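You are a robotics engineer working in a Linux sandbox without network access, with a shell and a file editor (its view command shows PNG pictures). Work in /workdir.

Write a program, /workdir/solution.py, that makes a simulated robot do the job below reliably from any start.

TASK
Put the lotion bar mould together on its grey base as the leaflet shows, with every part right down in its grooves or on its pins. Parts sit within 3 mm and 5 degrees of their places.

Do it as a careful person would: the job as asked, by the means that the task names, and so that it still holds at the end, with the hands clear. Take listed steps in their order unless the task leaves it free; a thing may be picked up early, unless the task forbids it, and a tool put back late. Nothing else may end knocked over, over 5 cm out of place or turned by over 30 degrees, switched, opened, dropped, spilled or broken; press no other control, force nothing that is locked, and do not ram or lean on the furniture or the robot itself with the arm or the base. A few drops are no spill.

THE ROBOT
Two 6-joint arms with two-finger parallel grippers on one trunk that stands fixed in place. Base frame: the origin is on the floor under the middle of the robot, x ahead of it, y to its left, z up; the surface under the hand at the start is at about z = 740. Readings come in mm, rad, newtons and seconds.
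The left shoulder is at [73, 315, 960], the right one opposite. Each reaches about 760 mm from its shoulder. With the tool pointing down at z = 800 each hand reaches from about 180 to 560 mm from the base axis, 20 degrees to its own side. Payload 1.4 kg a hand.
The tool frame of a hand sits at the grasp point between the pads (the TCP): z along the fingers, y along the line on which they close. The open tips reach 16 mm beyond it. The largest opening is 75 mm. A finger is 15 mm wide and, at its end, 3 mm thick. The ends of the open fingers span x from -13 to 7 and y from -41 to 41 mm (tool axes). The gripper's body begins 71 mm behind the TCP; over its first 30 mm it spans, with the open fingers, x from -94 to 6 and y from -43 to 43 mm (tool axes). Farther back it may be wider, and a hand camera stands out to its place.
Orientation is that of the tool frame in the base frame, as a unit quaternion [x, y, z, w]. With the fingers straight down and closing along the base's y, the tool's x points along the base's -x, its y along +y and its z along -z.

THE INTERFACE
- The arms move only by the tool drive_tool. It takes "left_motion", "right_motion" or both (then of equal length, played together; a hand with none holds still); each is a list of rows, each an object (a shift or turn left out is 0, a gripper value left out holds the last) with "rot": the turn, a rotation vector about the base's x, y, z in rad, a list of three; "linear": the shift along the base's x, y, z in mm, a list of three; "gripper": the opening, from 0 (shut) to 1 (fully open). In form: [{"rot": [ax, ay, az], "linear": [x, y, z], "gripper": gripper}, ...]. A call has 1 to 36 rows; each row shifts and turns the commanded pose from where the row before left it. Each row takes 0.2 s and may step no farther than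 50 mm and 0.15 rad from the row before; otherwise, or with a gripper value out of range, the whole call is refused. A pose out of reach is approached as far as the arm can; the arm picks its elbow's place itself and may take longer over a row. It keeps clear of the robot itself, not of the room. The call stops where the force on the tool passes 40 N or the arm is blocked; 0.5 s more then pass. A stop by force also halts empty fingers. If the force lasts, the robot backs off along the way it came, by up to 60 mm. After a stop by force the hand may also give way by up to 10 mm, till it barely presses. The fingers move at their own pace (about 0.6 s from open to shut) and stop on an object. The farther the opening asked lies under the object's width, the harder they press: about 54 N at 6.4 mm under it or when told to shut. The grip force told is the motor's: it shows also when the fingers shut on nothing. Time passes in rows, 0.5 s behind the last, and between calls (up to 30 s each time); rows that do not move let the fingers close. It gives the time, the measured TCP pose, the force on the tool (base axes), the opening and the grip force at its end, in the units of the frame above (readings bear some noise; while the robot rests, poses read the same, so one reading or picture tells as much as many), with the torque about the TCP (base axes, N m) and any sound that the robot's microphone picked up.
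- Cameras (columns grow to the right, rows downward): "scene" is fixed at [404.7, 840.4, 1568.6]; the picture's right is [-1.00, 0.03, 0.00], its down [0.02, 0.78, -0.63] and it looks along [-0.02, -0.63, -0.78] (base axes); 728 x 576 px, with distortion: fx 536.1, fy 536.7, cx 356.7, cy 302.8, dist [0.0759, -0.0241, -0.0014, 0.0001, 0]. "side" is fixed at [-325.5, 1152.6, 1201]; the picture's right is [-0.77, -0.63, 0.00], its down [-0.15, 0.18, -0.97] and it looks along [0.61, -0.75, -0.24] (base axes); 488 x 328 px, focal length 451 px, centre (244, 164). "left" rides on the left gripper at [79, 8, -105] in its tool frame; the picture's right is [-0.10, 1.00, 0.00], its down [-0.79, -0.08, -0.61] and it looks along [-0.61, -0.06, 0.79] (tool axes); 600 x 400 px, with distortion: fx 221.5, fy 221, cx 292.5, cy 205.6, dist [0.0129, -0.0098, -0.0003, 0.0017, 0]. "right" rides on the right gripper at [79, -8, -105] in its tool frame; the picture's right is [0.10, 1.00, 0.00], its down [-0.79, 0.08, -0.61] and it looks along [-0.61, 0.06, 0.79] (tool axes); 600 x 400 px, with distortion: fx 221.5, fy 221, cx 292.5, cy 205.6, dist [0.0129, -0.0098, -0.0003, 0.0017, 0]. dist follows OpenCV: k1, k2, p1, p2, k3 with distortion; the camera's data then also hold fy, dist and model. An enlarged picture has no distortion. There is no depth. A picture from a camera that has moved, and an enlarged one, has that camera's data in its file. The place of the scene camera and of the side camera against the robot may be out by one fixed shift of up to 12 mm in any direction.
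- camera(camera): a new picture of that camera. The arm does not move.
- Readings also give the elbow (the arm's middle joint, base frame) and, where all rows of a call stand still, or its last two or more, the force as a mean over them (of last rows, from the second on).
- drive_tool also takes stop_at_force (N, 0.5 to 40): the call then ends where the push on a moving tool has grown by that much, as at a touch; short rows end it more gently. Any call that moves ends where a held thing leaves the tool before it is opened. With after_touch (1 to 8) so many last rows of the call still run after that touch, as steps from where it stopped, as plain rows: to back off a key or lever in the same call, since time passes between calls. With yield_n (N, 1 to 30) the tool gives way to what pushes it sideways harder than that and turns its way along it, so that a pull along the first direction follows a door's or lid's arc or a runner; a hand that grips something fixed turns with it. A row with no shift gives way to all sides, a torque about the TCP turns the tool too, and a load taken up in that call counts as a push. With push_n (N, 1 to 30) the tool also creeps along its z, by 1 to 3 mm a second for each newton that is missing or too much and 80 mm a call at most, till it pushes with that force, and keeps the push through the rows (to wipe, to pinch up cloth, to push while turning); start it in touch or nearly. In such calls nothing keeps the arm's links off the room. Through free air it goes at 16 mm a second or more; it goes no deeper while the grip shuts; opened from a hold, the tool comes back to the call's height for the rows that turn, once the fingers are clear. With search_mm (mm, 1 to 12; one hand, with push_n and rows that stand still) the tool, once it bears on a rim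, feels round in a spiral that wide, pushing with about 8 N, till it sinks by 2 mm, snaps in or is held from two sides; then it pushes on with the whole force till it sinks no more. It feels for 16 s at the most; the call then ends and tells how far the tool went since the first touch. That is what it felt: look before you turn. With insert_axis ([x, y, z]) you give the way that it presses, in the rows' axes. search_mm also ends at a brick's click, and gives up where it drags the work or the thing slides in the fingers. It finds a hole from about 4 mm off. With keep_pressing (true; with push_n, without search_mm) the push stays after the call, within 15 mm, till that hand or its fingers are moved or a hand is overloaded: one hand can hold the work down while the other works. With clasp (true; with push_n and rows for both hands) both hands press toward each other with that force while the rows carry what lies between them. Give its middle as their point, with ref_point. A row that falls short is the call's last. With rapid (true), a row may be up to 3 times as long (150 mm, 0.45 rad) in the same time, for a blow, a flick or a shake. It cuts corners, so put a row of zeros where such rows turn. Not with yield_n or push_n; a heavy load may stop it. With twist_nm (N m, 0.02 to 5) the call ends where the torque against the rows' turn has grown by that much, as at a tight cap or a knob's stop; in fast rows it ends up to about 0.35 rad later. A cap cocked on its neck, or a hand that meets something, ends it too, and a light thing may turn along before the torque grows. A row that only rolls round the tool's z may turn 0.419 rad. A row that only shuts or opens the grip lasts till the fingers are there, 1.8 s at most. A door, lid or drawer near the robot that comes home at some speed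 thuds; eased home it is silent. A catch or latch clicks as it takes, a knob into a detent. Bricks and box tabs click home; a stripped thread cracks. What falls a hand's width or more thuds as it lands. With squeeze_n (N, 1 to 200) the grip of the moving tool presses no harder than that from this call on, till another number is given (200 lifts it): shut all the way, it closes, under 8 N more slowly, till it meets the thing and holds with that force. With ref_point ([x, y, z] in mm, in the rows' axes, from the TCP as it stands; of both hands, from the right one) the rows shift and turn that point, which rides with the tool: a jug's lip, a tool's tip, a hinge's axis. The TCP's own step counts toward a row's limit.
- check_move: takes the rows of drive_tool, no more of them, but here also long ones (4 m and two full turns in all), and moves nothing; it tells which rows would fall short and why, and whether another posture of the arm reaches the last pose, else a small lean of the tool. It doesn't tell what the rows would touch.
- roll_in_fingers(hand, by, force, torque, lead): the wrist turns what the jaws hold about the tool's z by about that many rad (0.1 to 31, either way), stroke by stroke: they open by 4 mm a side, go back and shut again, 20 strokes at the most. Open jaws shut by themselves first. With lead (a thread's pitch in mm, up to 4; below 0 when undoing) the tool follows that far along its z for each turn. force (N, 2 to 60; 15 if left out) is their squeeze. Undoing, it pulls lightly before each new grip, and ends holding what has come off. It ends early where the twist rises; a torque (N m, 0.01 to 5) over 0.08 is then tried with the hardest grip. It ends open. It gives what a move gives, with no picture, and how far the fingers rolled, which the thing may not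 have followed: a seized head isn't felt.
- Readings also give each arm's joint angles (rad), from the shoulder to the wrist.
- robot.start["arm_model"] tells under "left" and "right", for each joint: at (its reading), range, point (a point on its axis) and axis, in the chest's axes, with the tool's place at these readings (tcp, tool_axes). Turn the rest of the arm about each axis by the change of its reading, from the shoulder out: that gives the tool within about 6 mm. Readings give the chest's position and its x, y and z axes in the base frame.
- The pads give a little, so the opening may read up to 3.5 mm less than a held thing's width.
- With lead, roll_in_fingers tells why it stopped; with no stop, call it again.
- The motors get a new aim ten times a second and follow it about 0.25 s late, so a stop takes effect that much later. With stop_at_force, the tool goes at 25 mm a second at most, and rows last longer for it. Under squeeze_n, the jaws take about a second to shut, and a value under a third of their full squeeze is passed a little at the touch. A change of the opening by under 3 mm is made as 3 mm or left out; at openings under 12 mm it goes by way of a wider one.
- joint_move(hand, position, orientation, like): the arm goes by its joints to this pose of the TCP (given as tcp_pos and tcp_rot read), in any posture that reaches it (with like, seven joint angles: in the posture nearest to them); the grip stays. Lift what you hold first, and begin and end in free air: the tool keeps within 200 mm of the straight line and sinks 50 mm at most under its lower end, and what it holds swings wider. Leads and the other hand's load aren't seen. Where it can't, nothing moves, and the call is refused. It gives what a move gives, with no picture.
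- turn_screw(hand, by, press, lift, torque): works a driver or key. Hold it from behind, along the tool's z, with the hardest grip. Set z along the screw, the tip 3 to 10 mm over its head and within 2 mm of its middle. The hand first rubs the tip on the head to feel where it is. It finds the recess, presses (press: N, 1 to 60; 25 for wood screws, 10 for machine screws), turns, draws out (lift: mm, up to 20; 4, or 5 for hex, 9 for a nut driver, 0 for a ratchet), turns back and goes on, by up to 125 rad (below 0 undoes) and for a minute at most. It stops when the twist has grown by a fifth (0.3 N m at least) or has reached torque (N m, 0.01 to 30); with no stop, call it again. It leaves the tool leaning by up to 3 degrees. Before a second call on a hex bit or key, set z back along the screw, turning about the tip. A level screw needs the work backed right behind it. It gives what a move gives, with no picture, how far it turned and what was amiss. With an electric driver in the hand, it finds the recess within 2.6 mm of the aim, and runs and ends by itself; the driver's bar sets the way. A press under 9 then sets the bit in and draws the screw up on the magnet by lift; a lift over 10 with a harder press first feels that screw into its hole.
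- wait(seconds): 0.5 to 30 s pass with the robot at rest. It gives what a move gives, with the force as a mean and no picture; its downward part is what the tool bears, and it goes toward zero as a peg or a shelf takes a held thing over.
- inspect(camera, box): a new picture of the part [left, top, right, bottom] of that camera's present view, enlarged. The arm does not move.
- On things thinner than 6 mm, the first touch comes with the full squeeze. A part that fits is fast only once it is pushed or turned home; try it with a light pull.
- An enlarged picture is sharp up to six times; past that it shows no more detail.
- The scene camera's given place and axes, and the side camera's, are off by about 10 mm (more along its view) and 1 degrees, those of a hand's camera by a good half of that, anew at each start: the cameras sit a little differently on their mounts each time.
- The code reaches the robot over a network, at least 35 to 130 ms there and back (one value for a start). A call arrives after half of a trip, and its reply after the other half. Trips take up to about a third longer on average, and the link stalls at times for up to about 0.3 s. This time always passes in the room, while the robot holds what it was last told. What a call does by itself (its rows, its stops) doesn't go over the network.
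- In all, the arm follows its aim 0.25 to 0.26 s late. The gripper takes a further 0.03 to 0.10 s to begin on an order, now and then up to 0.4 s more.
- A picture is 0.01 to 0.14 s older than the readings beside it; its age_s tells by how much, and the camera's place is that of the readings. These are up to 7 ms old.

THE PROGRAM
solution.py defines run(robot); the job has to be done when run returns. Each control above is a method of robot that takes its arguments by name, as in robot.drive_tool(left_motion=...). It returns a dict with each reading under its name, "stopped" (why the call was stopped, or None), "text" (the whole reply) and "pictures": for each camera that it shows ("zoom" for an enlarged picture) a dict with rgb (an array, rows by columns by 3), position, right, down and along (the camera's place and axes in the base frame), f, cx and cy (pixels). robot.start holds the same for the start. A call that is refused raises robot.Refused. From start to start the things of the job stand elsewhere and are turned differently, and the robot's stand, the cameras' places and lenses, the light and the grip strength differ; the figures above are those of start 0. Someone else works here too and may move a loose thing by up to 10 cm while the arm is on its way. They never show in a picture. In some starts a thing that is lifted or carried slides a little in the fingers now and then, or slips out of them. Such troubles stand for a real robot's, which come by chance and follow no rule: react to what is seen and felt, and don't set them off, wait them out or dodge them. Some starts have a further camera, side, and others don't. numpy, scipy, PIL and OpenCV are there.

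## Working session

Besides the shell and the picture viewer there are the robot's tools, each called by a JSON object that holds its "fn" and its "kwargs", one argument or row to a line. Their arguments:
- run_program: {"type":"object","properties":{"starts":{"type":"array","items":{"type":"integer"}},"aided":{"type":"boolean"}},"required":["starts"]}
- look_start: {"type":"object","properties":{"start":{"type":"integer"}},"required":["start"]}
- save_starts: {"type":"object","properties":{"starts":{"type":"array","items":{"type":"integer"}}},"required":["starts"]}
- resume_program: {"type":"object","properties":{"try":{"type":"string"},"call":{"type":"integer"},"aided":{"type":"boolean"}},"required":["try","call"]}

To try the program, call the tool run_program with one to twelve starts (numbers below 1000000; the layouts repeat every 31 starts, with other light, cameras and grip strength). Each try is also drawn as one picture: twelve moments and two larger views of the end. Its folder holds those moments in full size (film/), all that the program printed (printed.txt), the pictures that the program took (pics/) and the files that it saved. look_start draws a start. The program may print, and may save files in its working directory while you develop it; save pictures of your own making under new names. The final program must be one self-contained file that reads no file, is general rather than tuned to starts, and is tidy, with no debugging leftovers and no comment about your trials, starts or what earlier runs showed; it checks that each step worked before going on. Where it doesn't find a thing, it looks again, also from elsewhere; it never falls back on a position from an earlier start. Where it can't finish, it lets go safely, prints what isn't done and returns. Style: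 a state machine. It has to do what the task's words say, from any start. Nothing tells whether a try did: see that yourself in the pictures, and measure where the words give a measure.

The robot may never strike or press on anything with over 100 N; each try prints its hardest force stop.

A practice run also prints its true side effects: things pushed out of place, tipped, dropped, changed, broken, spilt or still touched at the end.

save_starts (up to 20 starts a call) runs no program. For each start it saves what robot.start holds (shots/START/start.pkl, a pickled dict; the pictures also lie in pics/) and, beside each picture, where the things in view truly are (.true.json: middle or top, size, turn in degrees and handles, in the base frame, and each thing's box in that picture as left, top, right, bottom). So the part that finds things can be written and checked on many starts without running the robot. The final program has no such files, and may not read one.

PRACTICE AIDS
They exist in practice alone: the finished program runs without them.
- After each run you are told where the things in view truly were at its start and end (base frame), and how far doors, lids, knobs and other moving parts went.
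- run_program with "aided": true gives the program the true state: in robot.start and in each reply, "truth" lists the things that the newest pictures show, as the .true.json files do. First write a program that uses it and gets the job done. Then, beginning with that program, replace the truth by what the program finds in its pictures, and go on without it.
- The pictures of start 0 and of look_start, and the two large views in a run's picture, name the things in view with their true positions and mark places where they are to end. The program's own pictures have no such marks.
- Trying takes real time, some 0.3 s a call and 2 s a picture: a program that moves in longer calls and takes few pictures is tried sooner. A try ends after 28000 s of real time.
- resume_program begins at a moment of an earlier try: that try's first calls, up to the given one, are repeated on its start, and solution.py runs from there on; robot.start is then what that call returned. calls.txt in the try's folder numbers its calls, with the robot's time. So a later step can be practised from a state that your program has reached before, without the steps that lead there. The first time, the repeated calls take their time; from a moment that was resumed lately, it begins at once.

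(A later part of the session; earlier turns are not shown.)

```bash
cd /workdir; wc -l src/*.py dev/*.py; cat src/a_geometry.py
```

```text
   250 src/a_geometry.py
    67 src/b_kin.py
   183 src/c_vision.py
   245 src/d_filter.py
   198 src/e_arm.py
   340 src/f_scene.py
   282 src/g_plan.py
   330 src/h_skills.py
   270 src/i_machine.py
    10 dev/an3.py
    25 dev/an4.py
    27 dev/an5.py
    36 dev/an6.py
    31 dev/an7.py
    79 dev/ba.py
     9 dev/brief.py
     3 dev/build.py
    24 dev/dbg.py
    39 dev/dl.py
    31 dev/drops.py
     5 dev/ed.py
    26 dev/ffit.py
    50 dev/ffit2.py
    63 dev/ffit3.py
    25 dev/fit1.py
    14 dev/fit2.py
    20 dev/fit3.py
   134 dev/geo.py
    74 dev/harness.py
    12 dev/hook1.py
     3 dev/hook2.py
    38 dev/hook_drops.py
    27 dev/kin.py
     7 dev/looks.py
    14 dev/old_solution.py
  2165 dev/prog.py
    35 dev/reach.py
    15 dev/slips.py
    12 dev/t8.py
    27 dev/t_find.py
    17 dev/t_mount.py
    30 dev/t_plan.py
    30 dev/t_plan2.py
    29 dev/t_seq.py
    22 dev/t_survey.py
    19 dev/v_find.py
  5392 total
"""Puts the lotion bar mould together: posts, walls, teal dividers, pink dividers, lock bars.

The hand cameras do all the sensing. Edge models of the kit are fitted to their pictures,
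and one Kalman filter holds the poses of all parts along with the errors of both arms.
A state machine (class Assembly, at the end) plans, picks, fits and checks part after part.
Lengths are in mm; angles are in rad, or in degrees where a name or a docstring says so.
"""
import copy
import functools
import itertools
from collections import namedtuple

import cv2
import numpy as np
from scipy.spatial import cKDTree
from scipy.spatial.transform import Rotation

DEG = np.pi / 180


class Trouble(Exception):
    """A step did not work; the state machine decides what to do about it."""


# ------------------------------------------------------------------ rigid motions (4 x 4)

def pose(position=(0, 0, 0), turn=(0, 0, 0)):
    result = np.eye(4)
    result[:3, :3] = cv2.Rodrigues(np.array(turn, float))[0]
    result[:3, 3] = position
    return result


def shift(x=0.0, y=0.0, z=0.0):
    return pose((x, y, z))


def turned(x=0.0, y=0.0, z=0.0):
    """A turn by a rotation vector given in degrees."""
    return pose(turn=(x * DEG, y * DEG, z * DEG))


def inverse(motion):
    result = np.eye(4)
    result[:3, :3] = motion[:3, :3].T
    result[:3, 3] = -motion[:3, 3] @ motion[:3, :3]
    return result


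def apply(motion, points):
    return np.asarray(points, float) @ motion[:3, :3].T + motion[:3, 3]


def turn_of(motion):
    return cv2.Rodrigues(np.ascontiguousarray(motion[:3, :3]))[0].ravel()


def angle_of(motion):
    return np.linalg.norm(turn_of(motion))


def heading_of(motion):
    """The direction of the x axis seen from above, in degrees."""
    return np.arctan2(motion[1, 0], motion[0, 0]) / DEG


def blend(first, second, share):
    step = inverse(first) @ second
    return first @ pose(step[:3, 3] * share, turn_of(step) * share)


def gap_between(first, second, points):
    """How far apart two poses put some points, at the most."""
    return np.linalg.norm(apply(first, points) - apply(second, points), axis=-1).max()


def skew(v):
    return np.array([[0, -v[2], v[1]], [v[2], 0, -v[0]], [-v[1], v[0], 0]])


def adjoint(motion):
    """Carries a twist (shift, turn) from a frame's own axes into those of its surroundings."""
    result = np.zeros((6, 6))
    result[:3, :3] = result[3:, 3:] = motion[:3, :3]
    result[:3, 3:] = skew(motion[:3, 3]) @ motion[:3, :3]
    return result


def angle_about(axis, first, second):
    return np.arctan2(axis @ skew(first) @ second, first @ second - (first @ axis) * (second @ axis))


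def spread(mm, degrees):
    """Standard deviations of a twist; each argument is one number or three."""
    return np.r_[np.broadcast_to(mm, 3), np.broadcast_to(degrees, 3) * DEG]


# ------------------------------------------------------------------ the kit
# A part's frame lies in the middle of its underside, with x along it and z up.

TABLE_HEIGHT, BOARD_HEIGHT = 740.0, 9.0
BASE_HALF, BASE_TOP = 102.0, 20.0
SOCKET_AT, SOCKET_HALF, SOCKET_FLOOR = 87.0, 8.6, 8.0
POST_HALF, POST_TOP, PIN_TOP, PIN_RADIUS = 7.9, 54.0, 67.0, 3.1
WALL_HALF, WALL_HEIGHT, GROOVE_AT = 7.9, 42.0, 27.0
RIM = BASE_TOP + WALL_HEIGHT
BEVEL = 0.22  # rounded edges show this far inside the faces


def box(x, y, z):
    """Lower and upper corner from three ranges; a single number r stands for (-r, r)."""
    return np.array([sorted(r) if np.ndim(r) else (-r, r) for r in (x, y, z)], float).T


def prism_edges(outline, low, high):
    edges = []
    for a, b in zip(outline, np.roll(outline, -1, 0)):
        edges += [[(*a, high), (*b, high)], [(*a, low), (*a, high)], [(*a, low), (*b, low)]]
    return edges


def box_edges(corners):
    (x0, y0, z0), (x1, y1, z1) = corners
    return prism_edges([(x0, y0), (x1, y0), (x1, y1), (x0, y1)], z0, z1)


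def ring_edges(x, radius, z):
    points = [(x + radius * np.cos(a), radius * np.sin(a), z) for a in np.linspace(0, 2 * np.pi, 13)]
    return [[a, b] for a, b in zip(points, points[1:])]


def mirrored(quarter):
    """A whole outline from its part in the first quadrant."""
    quarter = np.array(quarter, float)
    return np.r_[quarter, (quarter * (-1, 1))[::-1], -quarter, (quarter * (1, -1))[::-1]]


class Shape:
    """Edges to look for in pictures, and boxes that fill the solid."""

    def __init__(self, name, edges, boxes, headings=(0, 180), two_sided=False):
        self.name = name
        self.edges = np.array(edges, float).reshape(-1, 2, 3)
        self.boxes = np.array(boxes, float).reshape(-1, 2, 3)
        points = np.r_[self.edges, self.boxes].reshape(-1, 3)
        self.low, self.high = points.min(0), points.max(0)
        self.middle = (self.low + self.high) / 2
        self.axis = np.eye(3)[(self.high - self.low).argmax()]
        self.upside_down = shift(z=2 * self.middle[2]) @ turned(180)
        self.symmetries = [turned(z=heading) for heading in headings]
        self.symmetries += [turn @ self.upside_down for turn in self.symmetries] * two_sided
        self.corners = np.array(list(itertools.product(*zip(self.low, self.high))))
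        reach = np.maximum((self.high - self.low) / 2 - 7, 0)
        self.core = self.middle + list(itertools.product(*(np.linspace(-r, r, int(r / 4) + 1) for r in reach)))

    def edges_from(self, eye):
        """The edges, along with the outline of a post's round pin as it shows to an eye."""
        if self is not POST:
            return self.edges
        aside = PIN_RADIUS * np.array([-eye[1], eye[0]]) / (np.linalg.norm(eye[:2]) + 1e-9)
        return np.r_[self.edges, [[(*side, POST_TOP + 0.5), (*side, PIN_TOP - 1.4)] for side in (aside, -aside)]]


SIGNS = list(itertools.product((-1, 1), repeat=2))
QUARTER_TURNS = (0, 90, 180, 270)


def base_shape():
    inner, outer = SOCKET_AT - SOCKET_HALF, SOCKET_AT + SOCKET_HALF
    height = (BEVEL, BASE_TOP - BEVEL)
    edges = box_edges(box(BASE_HALF, BASE_HALF, height))
    for sx, sy in SIGNS:
        edges += box_edges(box((sx * inner, sx * outer), (sy * inner, sy * outer), (SOCKET_FLOOR, height[1])))
    boxes = [box(BASE_HALF, BASE_HALF, (0, SOCKET_FLOOR)), box(inner, BASE_HALF, height),
             box(BASE_HALF, inner, height)]
    for s in (-1, 1):
        lip = (s * outer, s * BASE_HALF)
        boxes += [box(lip, BASE_HALF, height), box(BASE_HALF, lip, height)]
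    return Shape("base", edges, boxes, QUARTER_TURNS)


def post_shape():
    half, core, height = POST_HALF, 3.07, (BEVEL, POST_TOP - BEVEL)
    corner = [(core, core, 0), (half, core, 0), (half, half, 0), (core, half, 0), (core, core, 0)]
    outline = [point[:2] for quarter in QUARTER_TURNS for point in apply(turned(z=quarter), corner)]
    edges = prism_edges(outline, *height) + ring_edges(0, 1.75, PIN_TOP) + ring_edges(0, PIN_RADIUS, PIN_TOP - 1.4)
    boxes = [box(core, core, height), box(2.2, 2.2, (BEVEL, PIN_TOP - 1.4))]
    boxes += [box((sx * core, sx * half), (sy * core, sy * half), height) for sx, sy in SIGNS]
    return Shape("corner post", edges, boxes, QUARTER_TURNS)


def wall_shape():
    tip, end, tongue, web, height = 82.25, 78.35, 2.27, 4.37, (BEVEL, WALL_HEIGHT - BEVEL)
    near, far = GROOVE_AT - 2.65, GROOVE_AT + 2.65
    outline = mirrored([(tip, tongue), (end, tongue), (end, WALL_HALF), (far, WALL_HALF), (far, web),
                        (near, web), (near, WALL_HALF)])
    boxes = [box(tip, tongue, height), box(end, web, height), box(near, WALL_HALF, height),
             box((far, end), WALL_HALF, height), box((-far, -end), WALL_HALF, height)]
    return Shape("wall", prism_edges(outline, *height), boxes, two_sided=True)


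def divider_shape(name, slots_up):
    end, half, near, far = 81.85, 1.8, GROOVE_AT - 2.7, GROOVE_AT + 2.7
    back, slot, lip = (BEVEL, 20.45, WALL_HEIGHT - BEVEL) if slots_up else (WALL_HEIGHT - BEVEL, 21.55, BEVEL)
    side = [(end, back), (end, lip), (far, lip), (far, slot), (near, slot), (near, lip)]
    outline = side + [(-x, z) for x, z in side[::-1]]
    edges = np.array(prism_edges(outline, -half, half))[:, :, [0, 2, 1]]
    boxes = [box(end, half, (back, slot))]
    boxes += [box(x, half, (back, lip)) for x in (near, (far, end), (-far, -end))]
    return Shape(name, edges, boxes)


def bar_shape():
    solid = box(97.9, 8.87, (BEVEL, 10 - BEVEL))
    holes = [edge for x in (-SOCKET_AT, SOCKET_AT) for z in solid[:, 2] for edge in ring_edges(x, 4.6, z)]
    return Shape("lock bar", box_edges(solid) + holes, [solid], two_sided=True)


BASE, POST, WALL, BAR = base_shape(), post_shape(), wall_shape(), bar_shape()
TEAL, PINK = divider_shape("teal divider", True), divider_shape("pink divider", False)

# Where the board's holders take the parts; the board's frame lies under the base's middle.
STOWED = ([(POST, shift(x, y)) for y in (344, 392) for x in (-28, 28)]
          + [(WALL, shift(y=147 + 49 * i)) for i in range(4)]
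          + [(shape, shift(y=-147 - 48 * i)) for i, shape in enumerate((TEAL, PINK, TEAL, PINK))]
          + [(BAR, shift(0, y, 8.4)) for y in (-341, -391)])


def board_shape():
    solids = [box((-159.7, 129.3), 419.3, (-BOARD_HEIGHT, 0)), box(45.7, (326.3, 409.6), (0, 8.75))]
    for shape, place in STOWED:
        y = place[1, 3]
        if shape in (TEAL, PINK):
            solids += [box((sx * 50.8, sx * 68.8), (y + sy * 2.5, y + sy * 9.8), (0, 11.75)) for sx, sy in SIGNS]
        elif shape is BAR:
            solids += [box((s * 55.3, s * 64.5), (y - 12.7, y + 12.7), (0, 8.4)) for s in (-1, 1)]
    return Shape("board", [edge for solid in solids for edge in box_edges(solid)], solids, (0,))


BOARD = board_shape()

# The leaflet's steps: the shape of the part, and its seats in the base's frame.
ACROSS = turned(z=90)
STEPS = [
    (POST, [shift(sx * SOCKET_AT, sy * SOCKET_AT, SOCKET_FLOOR) for sx, sy in SIGNS]),
    (WALL, [turned(z=side) @ shift(0, SOCKET_AT, BASE_TOP) for side in QUARTER_TURNS]),
    (TEAL, [shift(s * GROOVE_AT, 0, BASE_TOP) @ ACROSS for s in (1, -1)]),
    (PINK, [shift(0, s * GROOVE_AT, BASE_TOP) for s in (1, -1)]),
    (BAR, [shift(s * SOCKET_AT, 0, RIM) @ ACROSS for s in (1, -1)]),
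]
```

```bash
cd /workdir; cat src/b_kin.py src/c_vision.py
```

```text
# ------------------------------------------------------------------ arm kinematics

class Kinematics:
    """One arm: a yaw joint, three parallel pitch joints, and a wrist of two crossing axes."""

    JOINTS = [0, 1, 3, 4, 5, 6]

    def __init__(self, model, chest):
        self.home = np.array(model["at"])[self.JOINTS]
        self.limits = np.array(model["range"])[self.JOINTS]
        self.points = apply(chest, model["point"])[self.JOINTS]
        axes = (np.array(model["axis"]) @ chest[:3, :3].T)[self.JOINTS]
        self.axes = axes / np.linalg.norm(axes, axis=1)[:, None]
        self.tool = chest @ pose(model["tcp"], turn_of(np.array(model["tool_axes"]).T))
        self.wrist = self.points[4] + self.axes[4] * ((self.points[5] - self.points[4]) @ self.axes[4])
        self.upper, self.fore = self.points[2] - self.points[1], self.points[3] - self.points[2]
        self.straight = self.home[2] - angle_about(self.axes[2], self.upper, self.fore)

    def _joint(self, index, change):
        motion = pose(turn=self.axes[index] * change)
        motion[:3, 3] = self.points[index] - motion[:3, :3] @ self.points[index]
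        return motion

    def forward(self, joints):
        """The tool's pose, and its twist for a unit turn of each joint."""
        motion, screws = np.eye(4), np.zeros((6, 6))
        for index, change in enumerate(joints - self.home):
            axis = motion[:3, :3] @ self.axes[index]
            screws[:, index] = np.r_[skew(apply(motion, self.points[index])) @ axis, axis]
            motion = motion @ self._joint(index, change)
        return motion @ self.tool, screws

    def skeleton(self, joints):
        """The middles of the joints, from the foot to the wrist."""
        motions = itertools.accumulate(map(self._joint, range(5), joints - self.home), np.matmul, initial=np.eye(4))
        return np.array([apply(motion, point) for motion, point in zip(motions, self.points)])

    def solve(self, tool):
        """Joint angles for a pose of the tool, elbow up; None if the arm is too short."""
        motion = tool @ inverse(self.tool)
        foot, pitch_axis = self.points[0], self.axes[1]
        yaw = angle_about(self.axes[0], self.wrist - foot, apply(motion, self.wrist) - foot)
        motion = self._joint(0, -yaw) @ motion
        pointing = motion[:3, :3] @ self.axes[5]
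        pitch = angle_about(pitch_axis, self.axes[5], pointing)
        pitched = pose(turn=pitch_axis * pitch)[:3, :3]
        rest = pitched.T @ motion[:3, :3]
        swing = angle_about(self.axes[4], self.axes[5], rest @ self.axes[5])
        roll = angle_about(self.axes[5], rest.T @ self.axes[4], self.axes[4])
        span = apply(motion, self.wrist) + pitched @ (self.points[3] - self.wrist) - self.points[1]
        upper, fore = np.linalg.norm(self.upper), np.linalg.norm(self.fore)
        cosine = (span @ span - upper ** 2 - fore ** 2) / (2 * upper * fore)
        if abs(cosine) >= 1:
            return None
        elbow = self.straight + np.arccos(cosine) - self.home[2]
        bent = self.upper + pose(turn=pitch_axis * elbow)[:3, :3] @ self.fore
        shoulder = angle_about(pitch_axis, bent, span)
        return self.home + (yaw, shoulder, elbow, pitch - shoulder - elbow, swing, roll)

    def margin(self, joints):
        """Degrees left to the nearest joint limit, a straight elbow counting as one."""
        if joints is None:
            return -np.inf
        to_limits = np.minimum(joints - self.limits[:, 0], self.limits[:, 1] - joints)
        return min(to_limits.min(), (joints[2] - self.straight - 15 * DEG) / 2) / DEG


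# ------------------------------------------------------------------ the gripper, in the tool's axes

FULL_OPENING, FINGERTIP, FINGER_FRONT, PAD_HALF = 75.0, 16.0, 6.1, 7.5
# Sections through a finger: z, x of its slanted back, inner and outer face beyond half the opening.
FINGER = np.array([(15.5, -2.6, -0.4, 2.9), (8, -12.2, 0, 4.2), (0, -20.6, 0.4, 5.5), (-10.7, -29.6, 0.9, 7.3),
                   (-32, -47.6, 2, 16.1), (-50, -63, 2.9, 23.5), (-60, -94, 3, 25)])
PAD = shift(z=8)


def finger_sections(width, side):
    return np.array([[(x, side * (width / 2 + y), z) for x in (back, FINGER_FRONT) for y in (inner, outer)]
                     for z, back, inner, outer in FINGER])


def finger_outline(width):
    """The edges at which a hand's own camera sees its open fingers against the background."""
    edges = []
    for side in (-1, 1):
        sections = finger_sections(width, side)[:5]
        edges += [(a[k], b[k]) for a, b in zip(sections, sections[1:]) for k in (0, 3)]
        edges.append([(FINGER_FRONT, side * (width / 2 + y), FINGERTIP) for y in (0, 2.4)])
    return Shape("fingers", edges, [])


def gripper_pieces(width):
    """Convex pieces, as corner points, that together cover the gripper."""
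    half = max(52.0, width / 2 + 27)
    pieces = [np.array(list(itertools.product((-94, 8), (-half, half), (-54, -100))), float)]
    for side in (-1, 1):
        sections = finger_sections(width, side)
        pieces += [np.r_[a, b] for a, b in zip(sections, sections[1:])]
    return pieces


# ------------------------------------------------------------------ pictures

def to_pixels(points, focal, centre):
    return points[:, :2] / np.maximum(points[:, 2:], 1.0) * focal + centre


class View:
    """An undistorted picture. Points are given in the camera's axes; to_camera leads there from
    the frame of reference, which is the camera's own unless several views are used together."""

    def __init__(self, picture):
        self.image = cv2.GaussianBlur(np.asarray(picture["rgb"], np.float32), (0, 0), 0.8)
        self.focal = picture["f"]
        self.centre = np.array([picture["cx"], picture["cy"]]) - 0.5
        self.size = np.array(self.image.shape[1::-1])
        self.to_camera = np.eye(4)
        self.covered = np.zeros(self.image.shape[:2], np.uint8)

    def project(self, points):
        return to_pixels(points, self.focal, self.centre)

    def cover(self, pieces):
        for piece in pieces:
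            corners = np.clip(np.round(self.project(piece)), -3e4, 3e4).astype(np.int32)
            cv2.fillConvexPoly(self.covered, cv2.convexHull(corners), 1)
        reach = 2 * int(1.5 + self.focal / 150) + 1
        self.covered = cv2.dilate(self.covered, np.ones((reach, reach), np.uint8))

    def shows(self, points):
        pixels = self.project(points)
        inside = (points[:, 2] > 15) & (pixels > 4).all(1) & (pixels < self.size - 5).all(1)
        columns, rows = pixels[inside].round().astype(int).T
        inside[inside] = self.covered[rows, columns] == 0
        return inside

    def colours(self, pixels):
        pixels = pixels.astype(np.float32)
        return cv2.remap(self.image, pixels[..., 0], pixels[..., 1], cv2.INTER_LINEAR,
                         borderMode=cv2.BORDER_REPLICATE)

    def contrast_across(self, pixels, normals, radius):
        """The colour gradient along each normal, at whole pixels from -radius to radius."""
        line = pixels[:, None] + np.arange(-radius - 1, radius + 2)[None, :, None] * normals[:, None]
        aside = 1.5 * normals[:, None, ::-1] * (1, -1)
        colours = sum(self.colours(line + k * aside) for k in (-1, 0, 1))
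        return np.linalg.norm(colours[:, 2:] - colours[:, :-2], axis=2) / 6


def nearest_peaks(contrast):
    """Offset from the middle and height of the peak in each row that is both near and clear."""
    radius = contrast.shape[1] // 2
    offsets = np.arange(1 - radius, radius)
    left, middle, right = contrast[:, :-2], contrast[:, 1:-1], contrast[:, 2:]
    merit = ((middle > left) & (middle >= right)) * np.minimum(middle, 10) * np.exp(-1.5 * (offsets / radius) ** 2)
    best = np.arange(len(contrast)), merit.argmax(1)
    a, b, c = left[best], middle[best], right[best]
    fraction = np.clip(0.5 * (a - c) / np.minimum(a - 2 * b + c, -1e-6), -0.5, 0.5)
    return offsets[best[1]] + fraction, np.where(merit[best] > 0, b, 0)


def crosses(origin, ends, boxes):
    """Whether the line from the origin to each end runs through one of the boxes."""
    rays = ends - origin
    scale = 1 / np.where(abs(rays) < 1e-9, 1e-9, rays)[:, None]
    first, second = (boxes[:, 0] + 0.06 - origin) * scale, (boxes[:, 1] - 0.06 - origin) * scale
    enter, leave = np.minimum(first, second).max(2), np.maximum(first, second).min(2)
    return ((leave > np.maximum(enter, 0)) & (enter < 1)).any(1)


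class Samples:
    """Points on those edges of the first few shapes that a view should show; all shapes may hide them."""

    SPACING = 6.0

    def __init__(self, view, shapes, places, count):
        self.view = view
        seen = view.to_camera @ np.array(places)
        outlines = [shape.edges_from(inverse(place)[:3, 3]) for shape, place in zip(shapes[:count], seen)]
        owner = np.repeat(np.arange(count), list(map(len, outlines)))
        edges, ends = np.concatenate(outlines), np.concatenate(list(map(apply, seen, outlines)))
        length = np.linalg.norm(view.project(ends[:, 0]) - view.project(ends[:, 1]), axis=1)
        counts = np.where(length > 2.5, np.clip(np.ceil(length / self.SPACING), 1, 150), 0).astype(int)
        edge = np.repeat(np.arange(len(edges)), counts)
        share = ((np.arange(len(edge)) - (np.cumsum(counts) - counts)[edge] + 0.5) / counts[edge])[:, None]
        points = ends[edge, 0] * (1 - share) + ends[edge, 1] * share
        keep = np.flatnonzero(view.shows(points))
        for shape, place in zip(shapes, seen):
            to_shape = inverse(place)
            eye, local = to_shape[:3, 3], apply(to_shape, points[keep])
            behind = crosses(eye, local, np.array([[shape.low, shape.high]]))
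            behind[behind] = crosses(eye, local[behind], shape.boxes)
            keep = keep[~behind]
        edge, share = edge[keep], share[keep]
        self.owner = owner[edge]
        self.points = edges[edge, 0] * (1 - share) + edges[edge, 1] * share
        self.tangents = edges[edge, 1] - edges[edge, 0]
        self.place(places)
        self.weights = np.where(self._crowded(), 0.1, 1.0)

    def place(self, places):
        """Project the points anew; rows say how far each moves for a twist in the frame of reference."""
        places = (self.view.to_camera @ np.array(places))[self.owner]
        points = np.einsum("nij,nj->ni", places[:, :3, :3], self.points) + places[:, :3, 3]
        tangents = np.einsum("nij,nj->ni", places[:, :3, :3], self.tangents)
        self.pixels = self.view.project(points)
        along = self.view.project(points + 1e-4 * tangents) - self.pixels
        self.normals = along[:, ::-1] * (-1, 1) / (np.linalg.norm(along, axis=1)[:, None] + 1e-15)
        depth = np.maximum(points[:, 2:], 1.0)
        pull = np.c_[self.normals, -(self.normals * points[:, :2] / depth).sum(1)] * self.view.focal / depth
        self.rows = np.c_[pull, np.cross(points, pull)] @ adjoint(self.view.to_camera)

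    def _crowded(self):
        """Points whose edge runs so close beside another that the picture merges the two."""
        a, b = cKDTree(self.pixels).query_pairs(5.0, output_type="ndarray").T
        apart = abs(((self.pixels[a] - self.pixels[b]) * self.normals[a]).sum(1))
        close = (abs((self.normals[a] * self.normals[b]).sum(1)) > 0.9) & (apart > 0.5) & (apart < 3.5)
        return np.isin(np.arange(len(self.pixels)), np.r_[a[close], b[close]])

    def contrast(self, radius, chosen=slice(None)):
        pixels = self.pixels[chosen]
        if not len(pixels):
            return np.zeros((0, 2 * radius + 1), np.float32)
        return self.view.contrast_across(pixels, self.normals[chosen], radius)


def crosswise(normals):
    """Which edges run across the way that most of them run in the picture."""
    main = np.linalg.eigh(normals.T @ normals)[1][:, 1]
    return abs(normals @ main) < 0.6


def best_offset(contrast, rows, weights, rng):
    """The draw z from a unit normal prior for which the shifts rows @ z land best on contrast."""
    radius = contrast.shape[1] // 2
    edginess = contrast / (contrast + 5)
    edginess = (edginess - edginess.mean(1, keepdims=True)) * weights[:, None] * min(1.0, 150 / weights.sum())
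    starts = np.arange(len(rows)) * contrast.shape[1]
    mean, root = np.zeros(6), np.eye(6)
    for blur in (radius / 10, radius / 14, radius / 20, radius / 40, 0, 0):
        table = cv2.GaussianBlur(edginess, (0, 1), max(0.7, blur)).ravel()
        draws = mean + rng.standard_normal((300 + 40 * radius, 6)) @ root.T
        draws[0] = mean
        cells = np.clip((draws @ rows.T).astype(np.float32) + radius + 0.5, 0, 2 * radius).astype(np.int32)
        merit = table[cells + starts].sum(1) - 0.25 * (draws ** 2).sum(1)
        elite = draws[np.argsort(-merit)[:24]]
        mean, root = elite[:3].mean(0), np.linalg.cholesky(np.cov(elite.T) + 1e-6 * np.eye(6))
    return mean
```

```bash
cd /workdir; cat src/d_filter.py src/e_arm.py
```

```text
# ------------------------------------------------------------------ what is known, and how well

class Belief:
    """The covariance of the errors of all frames; each frame owns some of its columns."""

    def __init__(self):
        self.frames = []
        self.covariance = np.zeros((0, 0))

    def enrol(self, frame, deviations):
        start = len(self.covariance)
        self.frames.append(frame)
        self.covariance = np.pad(self.covariance, (0, len(deviations)))
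        columns = np.arange(start, len(self.covariance))
        self.loosen(columns, deviations)
        return columns

    def loosen(self, columns, deviations):
        self.covariance[columns, columns] += np.square(deviations)

    def reset(self, columns, deviations):
        self.covariance[columns, :] = self.covariance[:, columns] = 0
        self.loosen(columns, deviations)

    def correct(self, step):
        for frame in self.frames:
            frame.correct(step[frame.columns])

    def after(self, information, covariance=None):
        covariance = self.covariance if covariance is None else covariance
        result = np.linalg.solve(np.eye(len(covariance)) + covariance @ information, covariance)
        return (result + result.T) / 2

    def observe(self, rows, errors, deviations):
        """Take in a measurement of rows @ (all errors)."""
        weighted = rows.T / np.square(deviations)
        self.covariance = self.after(weighted @ rows)
        self.correct(self.covariance @ weighted @ errors)

    def save(self):
        return self.covariance.copy(), [dict(vars(frame)) for frame in self.frames]

    def restore(self, saved):
        self.covariance = saved[0].copy()
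        for frame, state in zip(self.frames, saved[1]):
            vars(frame).update(state)


class Frame:
    """An uncertain pose relative to a parent frame."""

    def __init__(self, belief, parent, local, deviations):
        self.belief, self.parent, self.local = belief, parent, local
        self.columns = belief.enrol(self, deviations)

    def pose(self):
        return self.local if self.parent is None else self.parent.pose() @ self.local

    def jacobian(self):
        """The frame's twist in the world for a unit of each error."""
        result = np.zeros((6, len(self.belief.covariance))) if self.parent is None else self.parent.jacobian()
        result[:, self.columns] += adjoint(self.pose())
        return result

    def correct(self, step):
        self.local = self.local @ pose(step[:3], step[3:])

    def loosen(self, mm, degrees, axes=np.eye(4)):
        """Allow for a move along and about some axes, given in the frame's own."""
        root = adjoint(axes) * spread(mm, degrees)
        self.belief.covariance[np.ix_(self.columns, self.columns)] += root @ root.T

    def deviations(self):
        return np.sqrt(np.maximum(self.belief.covariance[self.columns, self.columns], 0))

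    def put(self, parent, local, mm, degrees):
        self.parent, self.local = parent, local
        self.belief.reset(self.columns, spread(mm, degrees))

    def against(self, other):
        """The frame's twist against another one, in its own axes, for a unit of each error."""
        return adjoint(inverse(self.pose())) @ (self.jacobian() - other.jacobian())

    def rattle(self, rest, mm, degrees, memory=0.9):
        """The frame may have moved anywhere within its play around a pose of rest."""
        self.local = blend(rest, self.local, memory)
        self.belief.covariance[self.columns, :] *= memory
        self.belief.covariance[:, self.columns] *= memory
        self.belief.loosen(self.columns, spread(mm, degrees) * np.sqrt(1 - memory ** 2))

    def rebase(self, parent, relabel=np.eye(4)):
        """Hang the frame on another parent, and turn its axes, without losing what is known."""
        place = self.pose() @ relabel
        change = np.eye(len(self.belief.covariance))
        change[self.columns] = adjoint(inverse(place)) @ (self.jacobian() - parent.jacobian())
        self.belief.covariance = change @ self.belief.covariance @ change.T
        self.parent, self.local = parent, inverse(parent.pose()) @ place


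class Body(Frame):
    """A thing with a shape. After a look, shown counts its edge points in view,
    and match is the share of them that the pictures bear out."""

    def __init__(self, belief, shape, parent, local, deviations):
        super().__init__(belief, parent, local, deviations)
        self.shape = shape
        self.shown, self.match = 0, 0.0
        self.lost, self.seat = False, None

    def confirmed(self):
        return self.shown >= 15 and self.match >= Fit.GOOD_MATCH

    def refuted(self):
        return self.shown >= 15 and self.match < Fit.GOOD_MATCH


def agreement(bodies):
    """How many edge points of some bodies were in view, and the share of them that was borne out."""
    shown = sum(body.shown for body in bodies)
    return shown, sum(body.shown * body.match for body in bodies) / max(shown, 1e-9)


class Fit:
    """Brings the belief about some bodies into line with views that share a frame of reference."""

    GOOD_MATCH = 0.4
    PIXEL_NOISE = 0.6

    def __init__(self, belief, reference, views, bodies, screens=()):
        self.belief, self.reference, self.views, self.bodies = belief, reference, views, bodies
        self.screens = list(screens)
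        self.rng = np.random.default_rng(0)
        self.moved = np.zeros(len(belief.covariance))
        self.left_open = belief.covariance
        self._sample()

    def run(self, anchors):
        """Align the anchors as one piece, then each other body, then polish all together."""
        others = [body for body in self.bodies if body not in anchors]
        for group in [anchors] + [[body] for body in others]:
            self._search(group)
        self._sample()
        for radius in (5, 4):
            self._polish(radius, self.bodies)
        self._grade()
        trusted = [body for body in self.bodies if body.match >= 0.8 * self.GOOD_MATCH]
        for radius in (3, 3):
            information = self._polish(radius, trusted)
        self._grade()
        self.belief.covariance = self.belief.after(information)

    def _places(self):
        to_reference = inverse(self.reference.pose())
        return [to_reference @ body.pose() for body in self.bodies + self.screens]

    def _sample(self):
        shapes, places = [body.shape for body in self.bodies + self.screens], self._places()
        self.samples = [Samples(view, shapes, places, len(self.bodies)) for view in self.views]

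    def _relative(self, body):
        """The body's twist against the frame of reference, in that frame's axes, for a unit of each error."""
        return adjoint(inverse(self.reference.pose())) @ (body.jacobian() - self.reference.jacobian())

    def _move(self, step):
        self.belief.correct(step)
        self.moved += step
        places = self._places()
        for samples in self.samples:
            samples.place(places)

    def _search(self, group):
        owners, narrowing = [self.bodies.index(body) for body in group], 1.0
        while True:
            chosen = [np.flatnonzero(np.isin(samples.owner, owners)) for samples in self.samples]
            count = sum(map(len, chosen))
            if count < 12:
                return
            chosen = [indices[::1 + count // 350] for indices in chosen]
            rows, normals = (np.concatenate([getattr(samples, name)[k] for samples, k in zip(self.samples, chosen)])
                             for name in ("rows", "normals"))
            across = crosswise(normals)
            weights = np.where(across, np.clip(0.5 * len(rows) / (across.sum() + 1), 1, 4), 1)
            relative = self._relative(group[0])
            root = np.linalg.cholesky(relative @ self.left_open @ relative.T + np.diag(spread(0.02, 0.01) ** 2))
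            doubt = np.percentile(np.linalg.norm(rows @ root, axis=1), 80) * narrowing
            if doubt > 1:
                radius = int(min(60, 3 * doubt + 3))
                contrast = np.concatenate([s.contrast(radius, k) for s, k in zip(self.samples, chosen)])
                offset = narrowing * best_offset(contrast, narrowing * rows @ root, weights, self.rng)
                self._move(self.left_open @ relative.T @ np.linalg.solve(root.T, offset))
            if doubt < 7:
                break
            narrowing *= 0.4
            self._sample()
        self.left_open = self.belief.after(relative.T @ rows.T @ rows @ relative / 25, self.left_open)

    def _all(self, name):
        return np.concatenate([getattr(samples, name) for samples in self.samples])

    def _match(self, radius):
        """For all points: the offset of the nearest edge, and how that edge stands out."""
        contrast = np.concatenate([samples.contrast(8) for samples in self.samples])
        offsets, heights = nearest_peaks(contrast[:, 8 - radius:9 + radius])
        return offsets, heights / np.minimum(1.5 + 2.5 * np.median(contrast, 1), 11)

    @staticmethod
    def _model_noise(shape, sight):
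        """The covariance of what no number of edge points averages out: a body's pose, and its size."""
        distance = np.linalg.norm(sight) / 100
        noise = np.diag(np.r_[spread(0.06 * distance, 0.05), np.full(3, 0.1)] ** 2) * (16 if shape is BOARD else 1)
        noise[:3, :3] += np.outer(sight, sight) * (0.001 * distance) ** 2
        return noise

    def _polish(self, radius, trusted):
        offsets, clearness = self._match(radius)
        weights = self._all("weights") * np.clip(clearness / 1.5, 0, 1) ** 2 / (1 + (4 * offsets / radius) ** 2) ** 2
        owner, rows, points = self._all("owner"), self._all("rows"), self._all("points")
        information, pull = np.zeros_like(self.belief.covariance), np.zeros_like(self.moved)
        for index, (body, place) in enumerate(zip(self.bodies, self._places())):
            own, shape = owner == index, body.shape
            if body in trusted and own.sum() >= 8:
                local = rows[own] @ adjoint(place)
                effects = np.c_[local, local[:, :3] * (points[own] - shape.middle) / (shape.high - shape.middle)]
                weighted = effects.T * weights[own] / self.PIXEL_NOISE ** 2
                noise = self._model_noise(shape, points[own].mean(0) - inverse(place)[:3, 3])
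                weighted = np.linalg.solve(np.eye(9) + weighted @ effects @ noise, weighted)[:6]
                relative = body.against(self.reference)
                information += relative.T @ (weighted @ local) @ relative
                pull += relative.T @ (weighted @ offsets[own])
        self._move(self.belief.after(information) @ (pull + information @ self.moved) - self.moved)
        return information

    def _grade(self):
        """Long edges also match a part that has slid along itself, so the others are judged apart."""
        offsets, clearness = self._match(3)
        borne_out = (abs(offsets) < 1.2) & (clearness > 1)
        owner, weights = self._all("owner"), self._all("weights")
        for index, body in enumerate(self.bodies):
            own = owner == index
            across = np.sqrt(weights[own]) * np.concatenate([crosswise(s.normals[s.owner == index]) for s in self.samples])
            body.shown = weights[own].sum()
            body.match = min(weights[own] @ borne_out[own] / max(body.shown, 1e-9),
                             (across @ borne_out[own] + 2) / (across.sum() + 2) + 0.1)


# ------------------------------------------------------------------ cameras and arms

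def camera_pose(picture):
    return pose(picture["position"], turn_of(np.c_[picture["right"], picture["down"], picture["along"]]))


class Camera(Frame):
    """A camera on an arm or, without one, fixed in the room."""

    def __init__(self, belief, robot, name, arm=None):
        picture = robot.start["pictures"][name]
        self.mount = camera_pose(picture) if arm is None else inverse(arm.reading) @ camera_pose(picture)
        super().__init__(belief, arm, self.mount, spread(13, 1.0) if arm is None else spread(6, 0.35))
        self.robot, self.name = robot, name
        self.lens = picture["f"], np.array([picture["cx"], picture["cy"]])
        self.frame_size = np.array(picture["rgb"].shape[1::-1])

    def picture(self, region=None):
        region = [0, 0, *self.frame_size] if region is None else region
        picture = self.robot.inspect(camera=self.name, box=[float(v) for v in region])["pictures"]["zoom"]
        if self.parent:
            self.parent.reading = camera_pose(picture) @ inverse(self.mount)
        return View(picture)

    def region_around(self, points):
        """The part of the camera's frame that shows these points of the world."""
        pixels = to_pixels(apply(inverse(self.pose()), points), *self.lens)
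        low, high = np.clip([pixels.min(0) - 15, pixels.max(0) + 15], 0, self.frame_size)
        half = self.frame_size / 2 * np.clip(((high - low) / self.frame_size).max(), 0.3, 0.6)
        middle = np.clip((low + high) / 2, half, self.frame_size - half)
        return np.r_[middle - half, middle + half]


def eased(count):
    share = np.arange(1, count + 1) / count
    return share ** 2 * (3 - 2 * share)


def line(start, goal, pace):
    """Poses along a straight way, on average pace mm apart; a degree counts as 4 mm."""
    length = max(np.linalg.norm(goal[:3, 3] - start[:3, 3]), 4 * angle_of(inverse(start) @ goal) / DEG)
    return [blend(start, goal, share) for share in eased(int(length / pace) + 2)]


class Arm(Frame):
    """One arm. Its pose is the tool's true one: the reading, corrected by the errors of the joints.

    Of the twelve errors (local), six last and six change with every move. The joints stick,
    so each is aimed past its goal by its dead band, and by what it has lately fallen short.
    """

    LASTING, PASSING = np.full(6, 1.3 * DEG), np.array([0.13, 0.12, 0.12, 0.12, 0.12, 0.1]) * DEG
    DEAD_BAND = np.array([0.13, 0.37, 0.12, 0.19, 0.19, 0.13]) * DEG

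    def __init__(self, belief, robot, name):
        super().__init__(belief, None, np.zeros(12), np.r_[self.LASTING, self.PASSING])
        start = robot.start
        self.robot, self.name = robot, name
        self.side = 1 if name == "left" else -1
        chest = pose(start["chest position"], turn_of(np.array(start["chest axes"]).T))
        self.kinematics = Kinematics(start["arm_model"][name], chest)
        self.joints, self.reading = self.kinematics.home, self.kinematics.tool
        self.aimed, self.shortfall = self.reading, np.zeros(6)
        self.width = self.opening = start[name + "_width"]
        self.camera = Camera(belief, robot, name, self)
        self.held, self.grasp = None, None

    def true_joints(self):
        return self.joints + self.local[:6] + self.local[6:]

    def pose(self):
        return self.kinematics.forward(self.true_joints())[0] @ inverse(
            self.kinematics.forward(self.joints)[0]) @ self.reading

    def jacobian(self):
        result = np.zeros((6, len(self.belief.covariance)))
        result[:, self.columns] = np.tile(self.kinematics.forward(self.true_joints())[1], 2)
        return result

    def correct(self, step):
        self.local = self.local + step

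    def links(self, joints):
        """The arm behind the gripper's underside, as rods: both ends and a radius."""
        tool = self.kinematics.forward(joints)[0]
        points = [*self.kinematics.skeleton(joints), apply(tool, (-45, 0, -100))]
        return [(a, b, 45) for a, b in zip(points, points[1:])] + [(points[-1], apply(tool, self.camera.mount[:3, 3]), 25)]

    def pieces(self, camera):
        """Convex pieces, as corner points in the world, that cover what a camera may see of the arm."""
        tool, cube = self.pose(), np.array(list(itertools.product((-1, 1), repeat=3)))
        rods = [] if camera is self.camera else self.links(self.true_joints())
        return ([apply(tool, piece) for piece in gripper_pieces(self.width)]
                + [np.r_[a + radius * cube, b + radius * cube] for a, b, radius in rods])

    def gap_to(self, other, tool, other_tool):
        """The room between the links of both arms with their tools at these poses."""
        (points, radii), (other_points, other_radii) = (
            (np.concatenate([np.linspace(a, b, 8) for a, b, _ in rods]), np.repeat([rod[2] for rod in rods], 8))
            for rods in (self.links(self.solve(tool)), other.links(other.solve(other_tool))))
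        return (np.linalg.norm(points[:, None] - other_points, axis=2) - radii[:, None] - other_radii).min()

    def solve(self, tool):
        joints = self.kinematics.solve(tool)
        if self.kinematics.margin(joints) < -4:
            raise Trouble(f"the {self.name} hand cannot reach there")
        return joints

    def rows_along(self, path, opening=None):
        """Rows that take the true joint angles through those of the path, one row for each."""
        here = self.kinematics.solve(self.pose())
        here = self.true_joints() if here is None else here
        low, high = self.kinematics.limits.T + np.array([[0.01], [-0.01]])
        low[2] = self.kinematics.straight + 0.15
        rows, before, lead = [], here, np.zeros(6)
        for joints in path:
            if abs(joints - before).max() > 1e-9:
                lead = self.DEAD_BAND * np.clip((joints - before) / (0.06 * DEG), -1, 1)
            self.goal = self.joints + joints - here
            aim = self.kinematics.forward(np.clip(self.goal + self.shortfall + lead, low, high))[0]
            step, turn = aim[:3, 3] - self.aimed[:3, 3], turn_of(aim @ inverse(self.aimed))
            pieces = int(max(np.linalg.norm(step) / 49, np.linalg.norm(turn) / 0.148)) + 1
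            rows += [{"linear": list(step / pieces), "rot": list(turn / pieces)}] * pieces
            self.aimed, before = aim, joints
        if opening is not None:
            self.opening = opening
            rows[0] = {**rows[0], "gripper": opening / FULL_OPENING}
        return rows

    def straight_path(self, goals, pace):
        stops = [self.pose()] + list(goals)
        return [self.solve(tool) for start, goal in zip(stops, stops[1:]) for tool in line(start, goal, pace)]

    def raised(self, tool, floor):
        """The pose, lifted as far as it takes to have the fingertips and their load above a floor."""
        points = [(0, y, FINGERTIP) for y in (-40, 40)]
        if self.held:
            points = np.r_[points, apply(self.held.local, self.held.shape.corners)]
        return shift(z=max(0.0, floor - apply(tool, points)[:, 2].min())) @ tool

    def high_path(self, goal, floor):
        """A way that rises to the floor, keeps above it, and ends at the goal or straight over it."""
        up, over = self.raised(self.pose(), floor), self.raised(goal, floor)
        first, last = self.solve(up), self.solve(over)
        count = max(np.linalg.norm(over[:3, 3] - up[:3, 3]) / 28, abs(last - first).max() / 0.085)
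        path = self.straight_path([up], 14) if up[2, 3] > self.pose()[2, 3] + 3 else []
        for share in eased(int(count) + 3):
            joints = first + share * (last - first)
            higher = self.kinematics.solve(self.raised(self.kinematics.forward(joints)[0], floor))
            path.append(joints if higher is None else higher)
        return path

    def glide(self, *goals, pace=5.0, free=True):
        drive({self: self.rows_along(self.straight_path(goals, pace))}, free)

    def grip(self, opening, **options):
        """Move the fingers alone."""
        self.opening = opening
        reply = self.robot.drive_tool(**{self.name + "_motion": [{"gripper": opening / FULL_OPENING}]}, **options)
        self.note(reply)

    def feels(self, width):
        """Whether the fingers have stopped on something of this width."""
        return max(0.45 * width, width - 4.5) < self.width < width + 2

    def note(self, reply):
        """Take in the readings after a move."""
        joints = np.array(reply[self.name + "_joint angles"])[Kinematics.JOINTS]
        travel = abs(joints - self.joints).max()
        self.joints, self.width = joints, reply[self.name + "_width"]
        *vector, scalar = reply[self.name + "_tcp_rot"]
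        sine = np.linalg.norm(vector)
        self.reading = pose(reply[self.name + "_tcp_pos"], np.array(vector) / sine * 2 * np.arctan2(sine, scalar))
        self.belief.loosen(self.columns[:6], np.full(6, 0.15 * DEG * travel))
        self.local = np.r_[self.local[:6] + 0.3 * self.local[6:], np.zeros(6)]
        self.belief.reset(self.columns[6:], self.PASSING)
        return travel


def drive(rows_by_arm, free=True):
    """Play rows on one arm or both. Only a move through free air tells what the joints fall short by."""
    robot = next(iter(rows_by_arm)).robot
    length = max(map(len, rows_by_arm.values()))
    for first in range(0, length, 36):
        reply = robot.drive_tool(**{arm.name + "_motion": (rows + [{"linear": [0, 0, 0]}] * length)[:length][first:first + 36]
                                    for arm, rows in rows_by_arm.items()})
        if reply["stopped"]:
            break
    for arm in rows_by_arm:
        travel = arm.note(reply)
        if reply["stopped"]:
            arm.aimed = arm.reading
        elif free:
            arm.shortfall += np.clip(0.25 + travel, 0, 0.75) * (arm.goal - arm.joints)
    if reply["stopped"]:
        raise Trouble(f"the move was stopped: {reply['stopped']}")
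```

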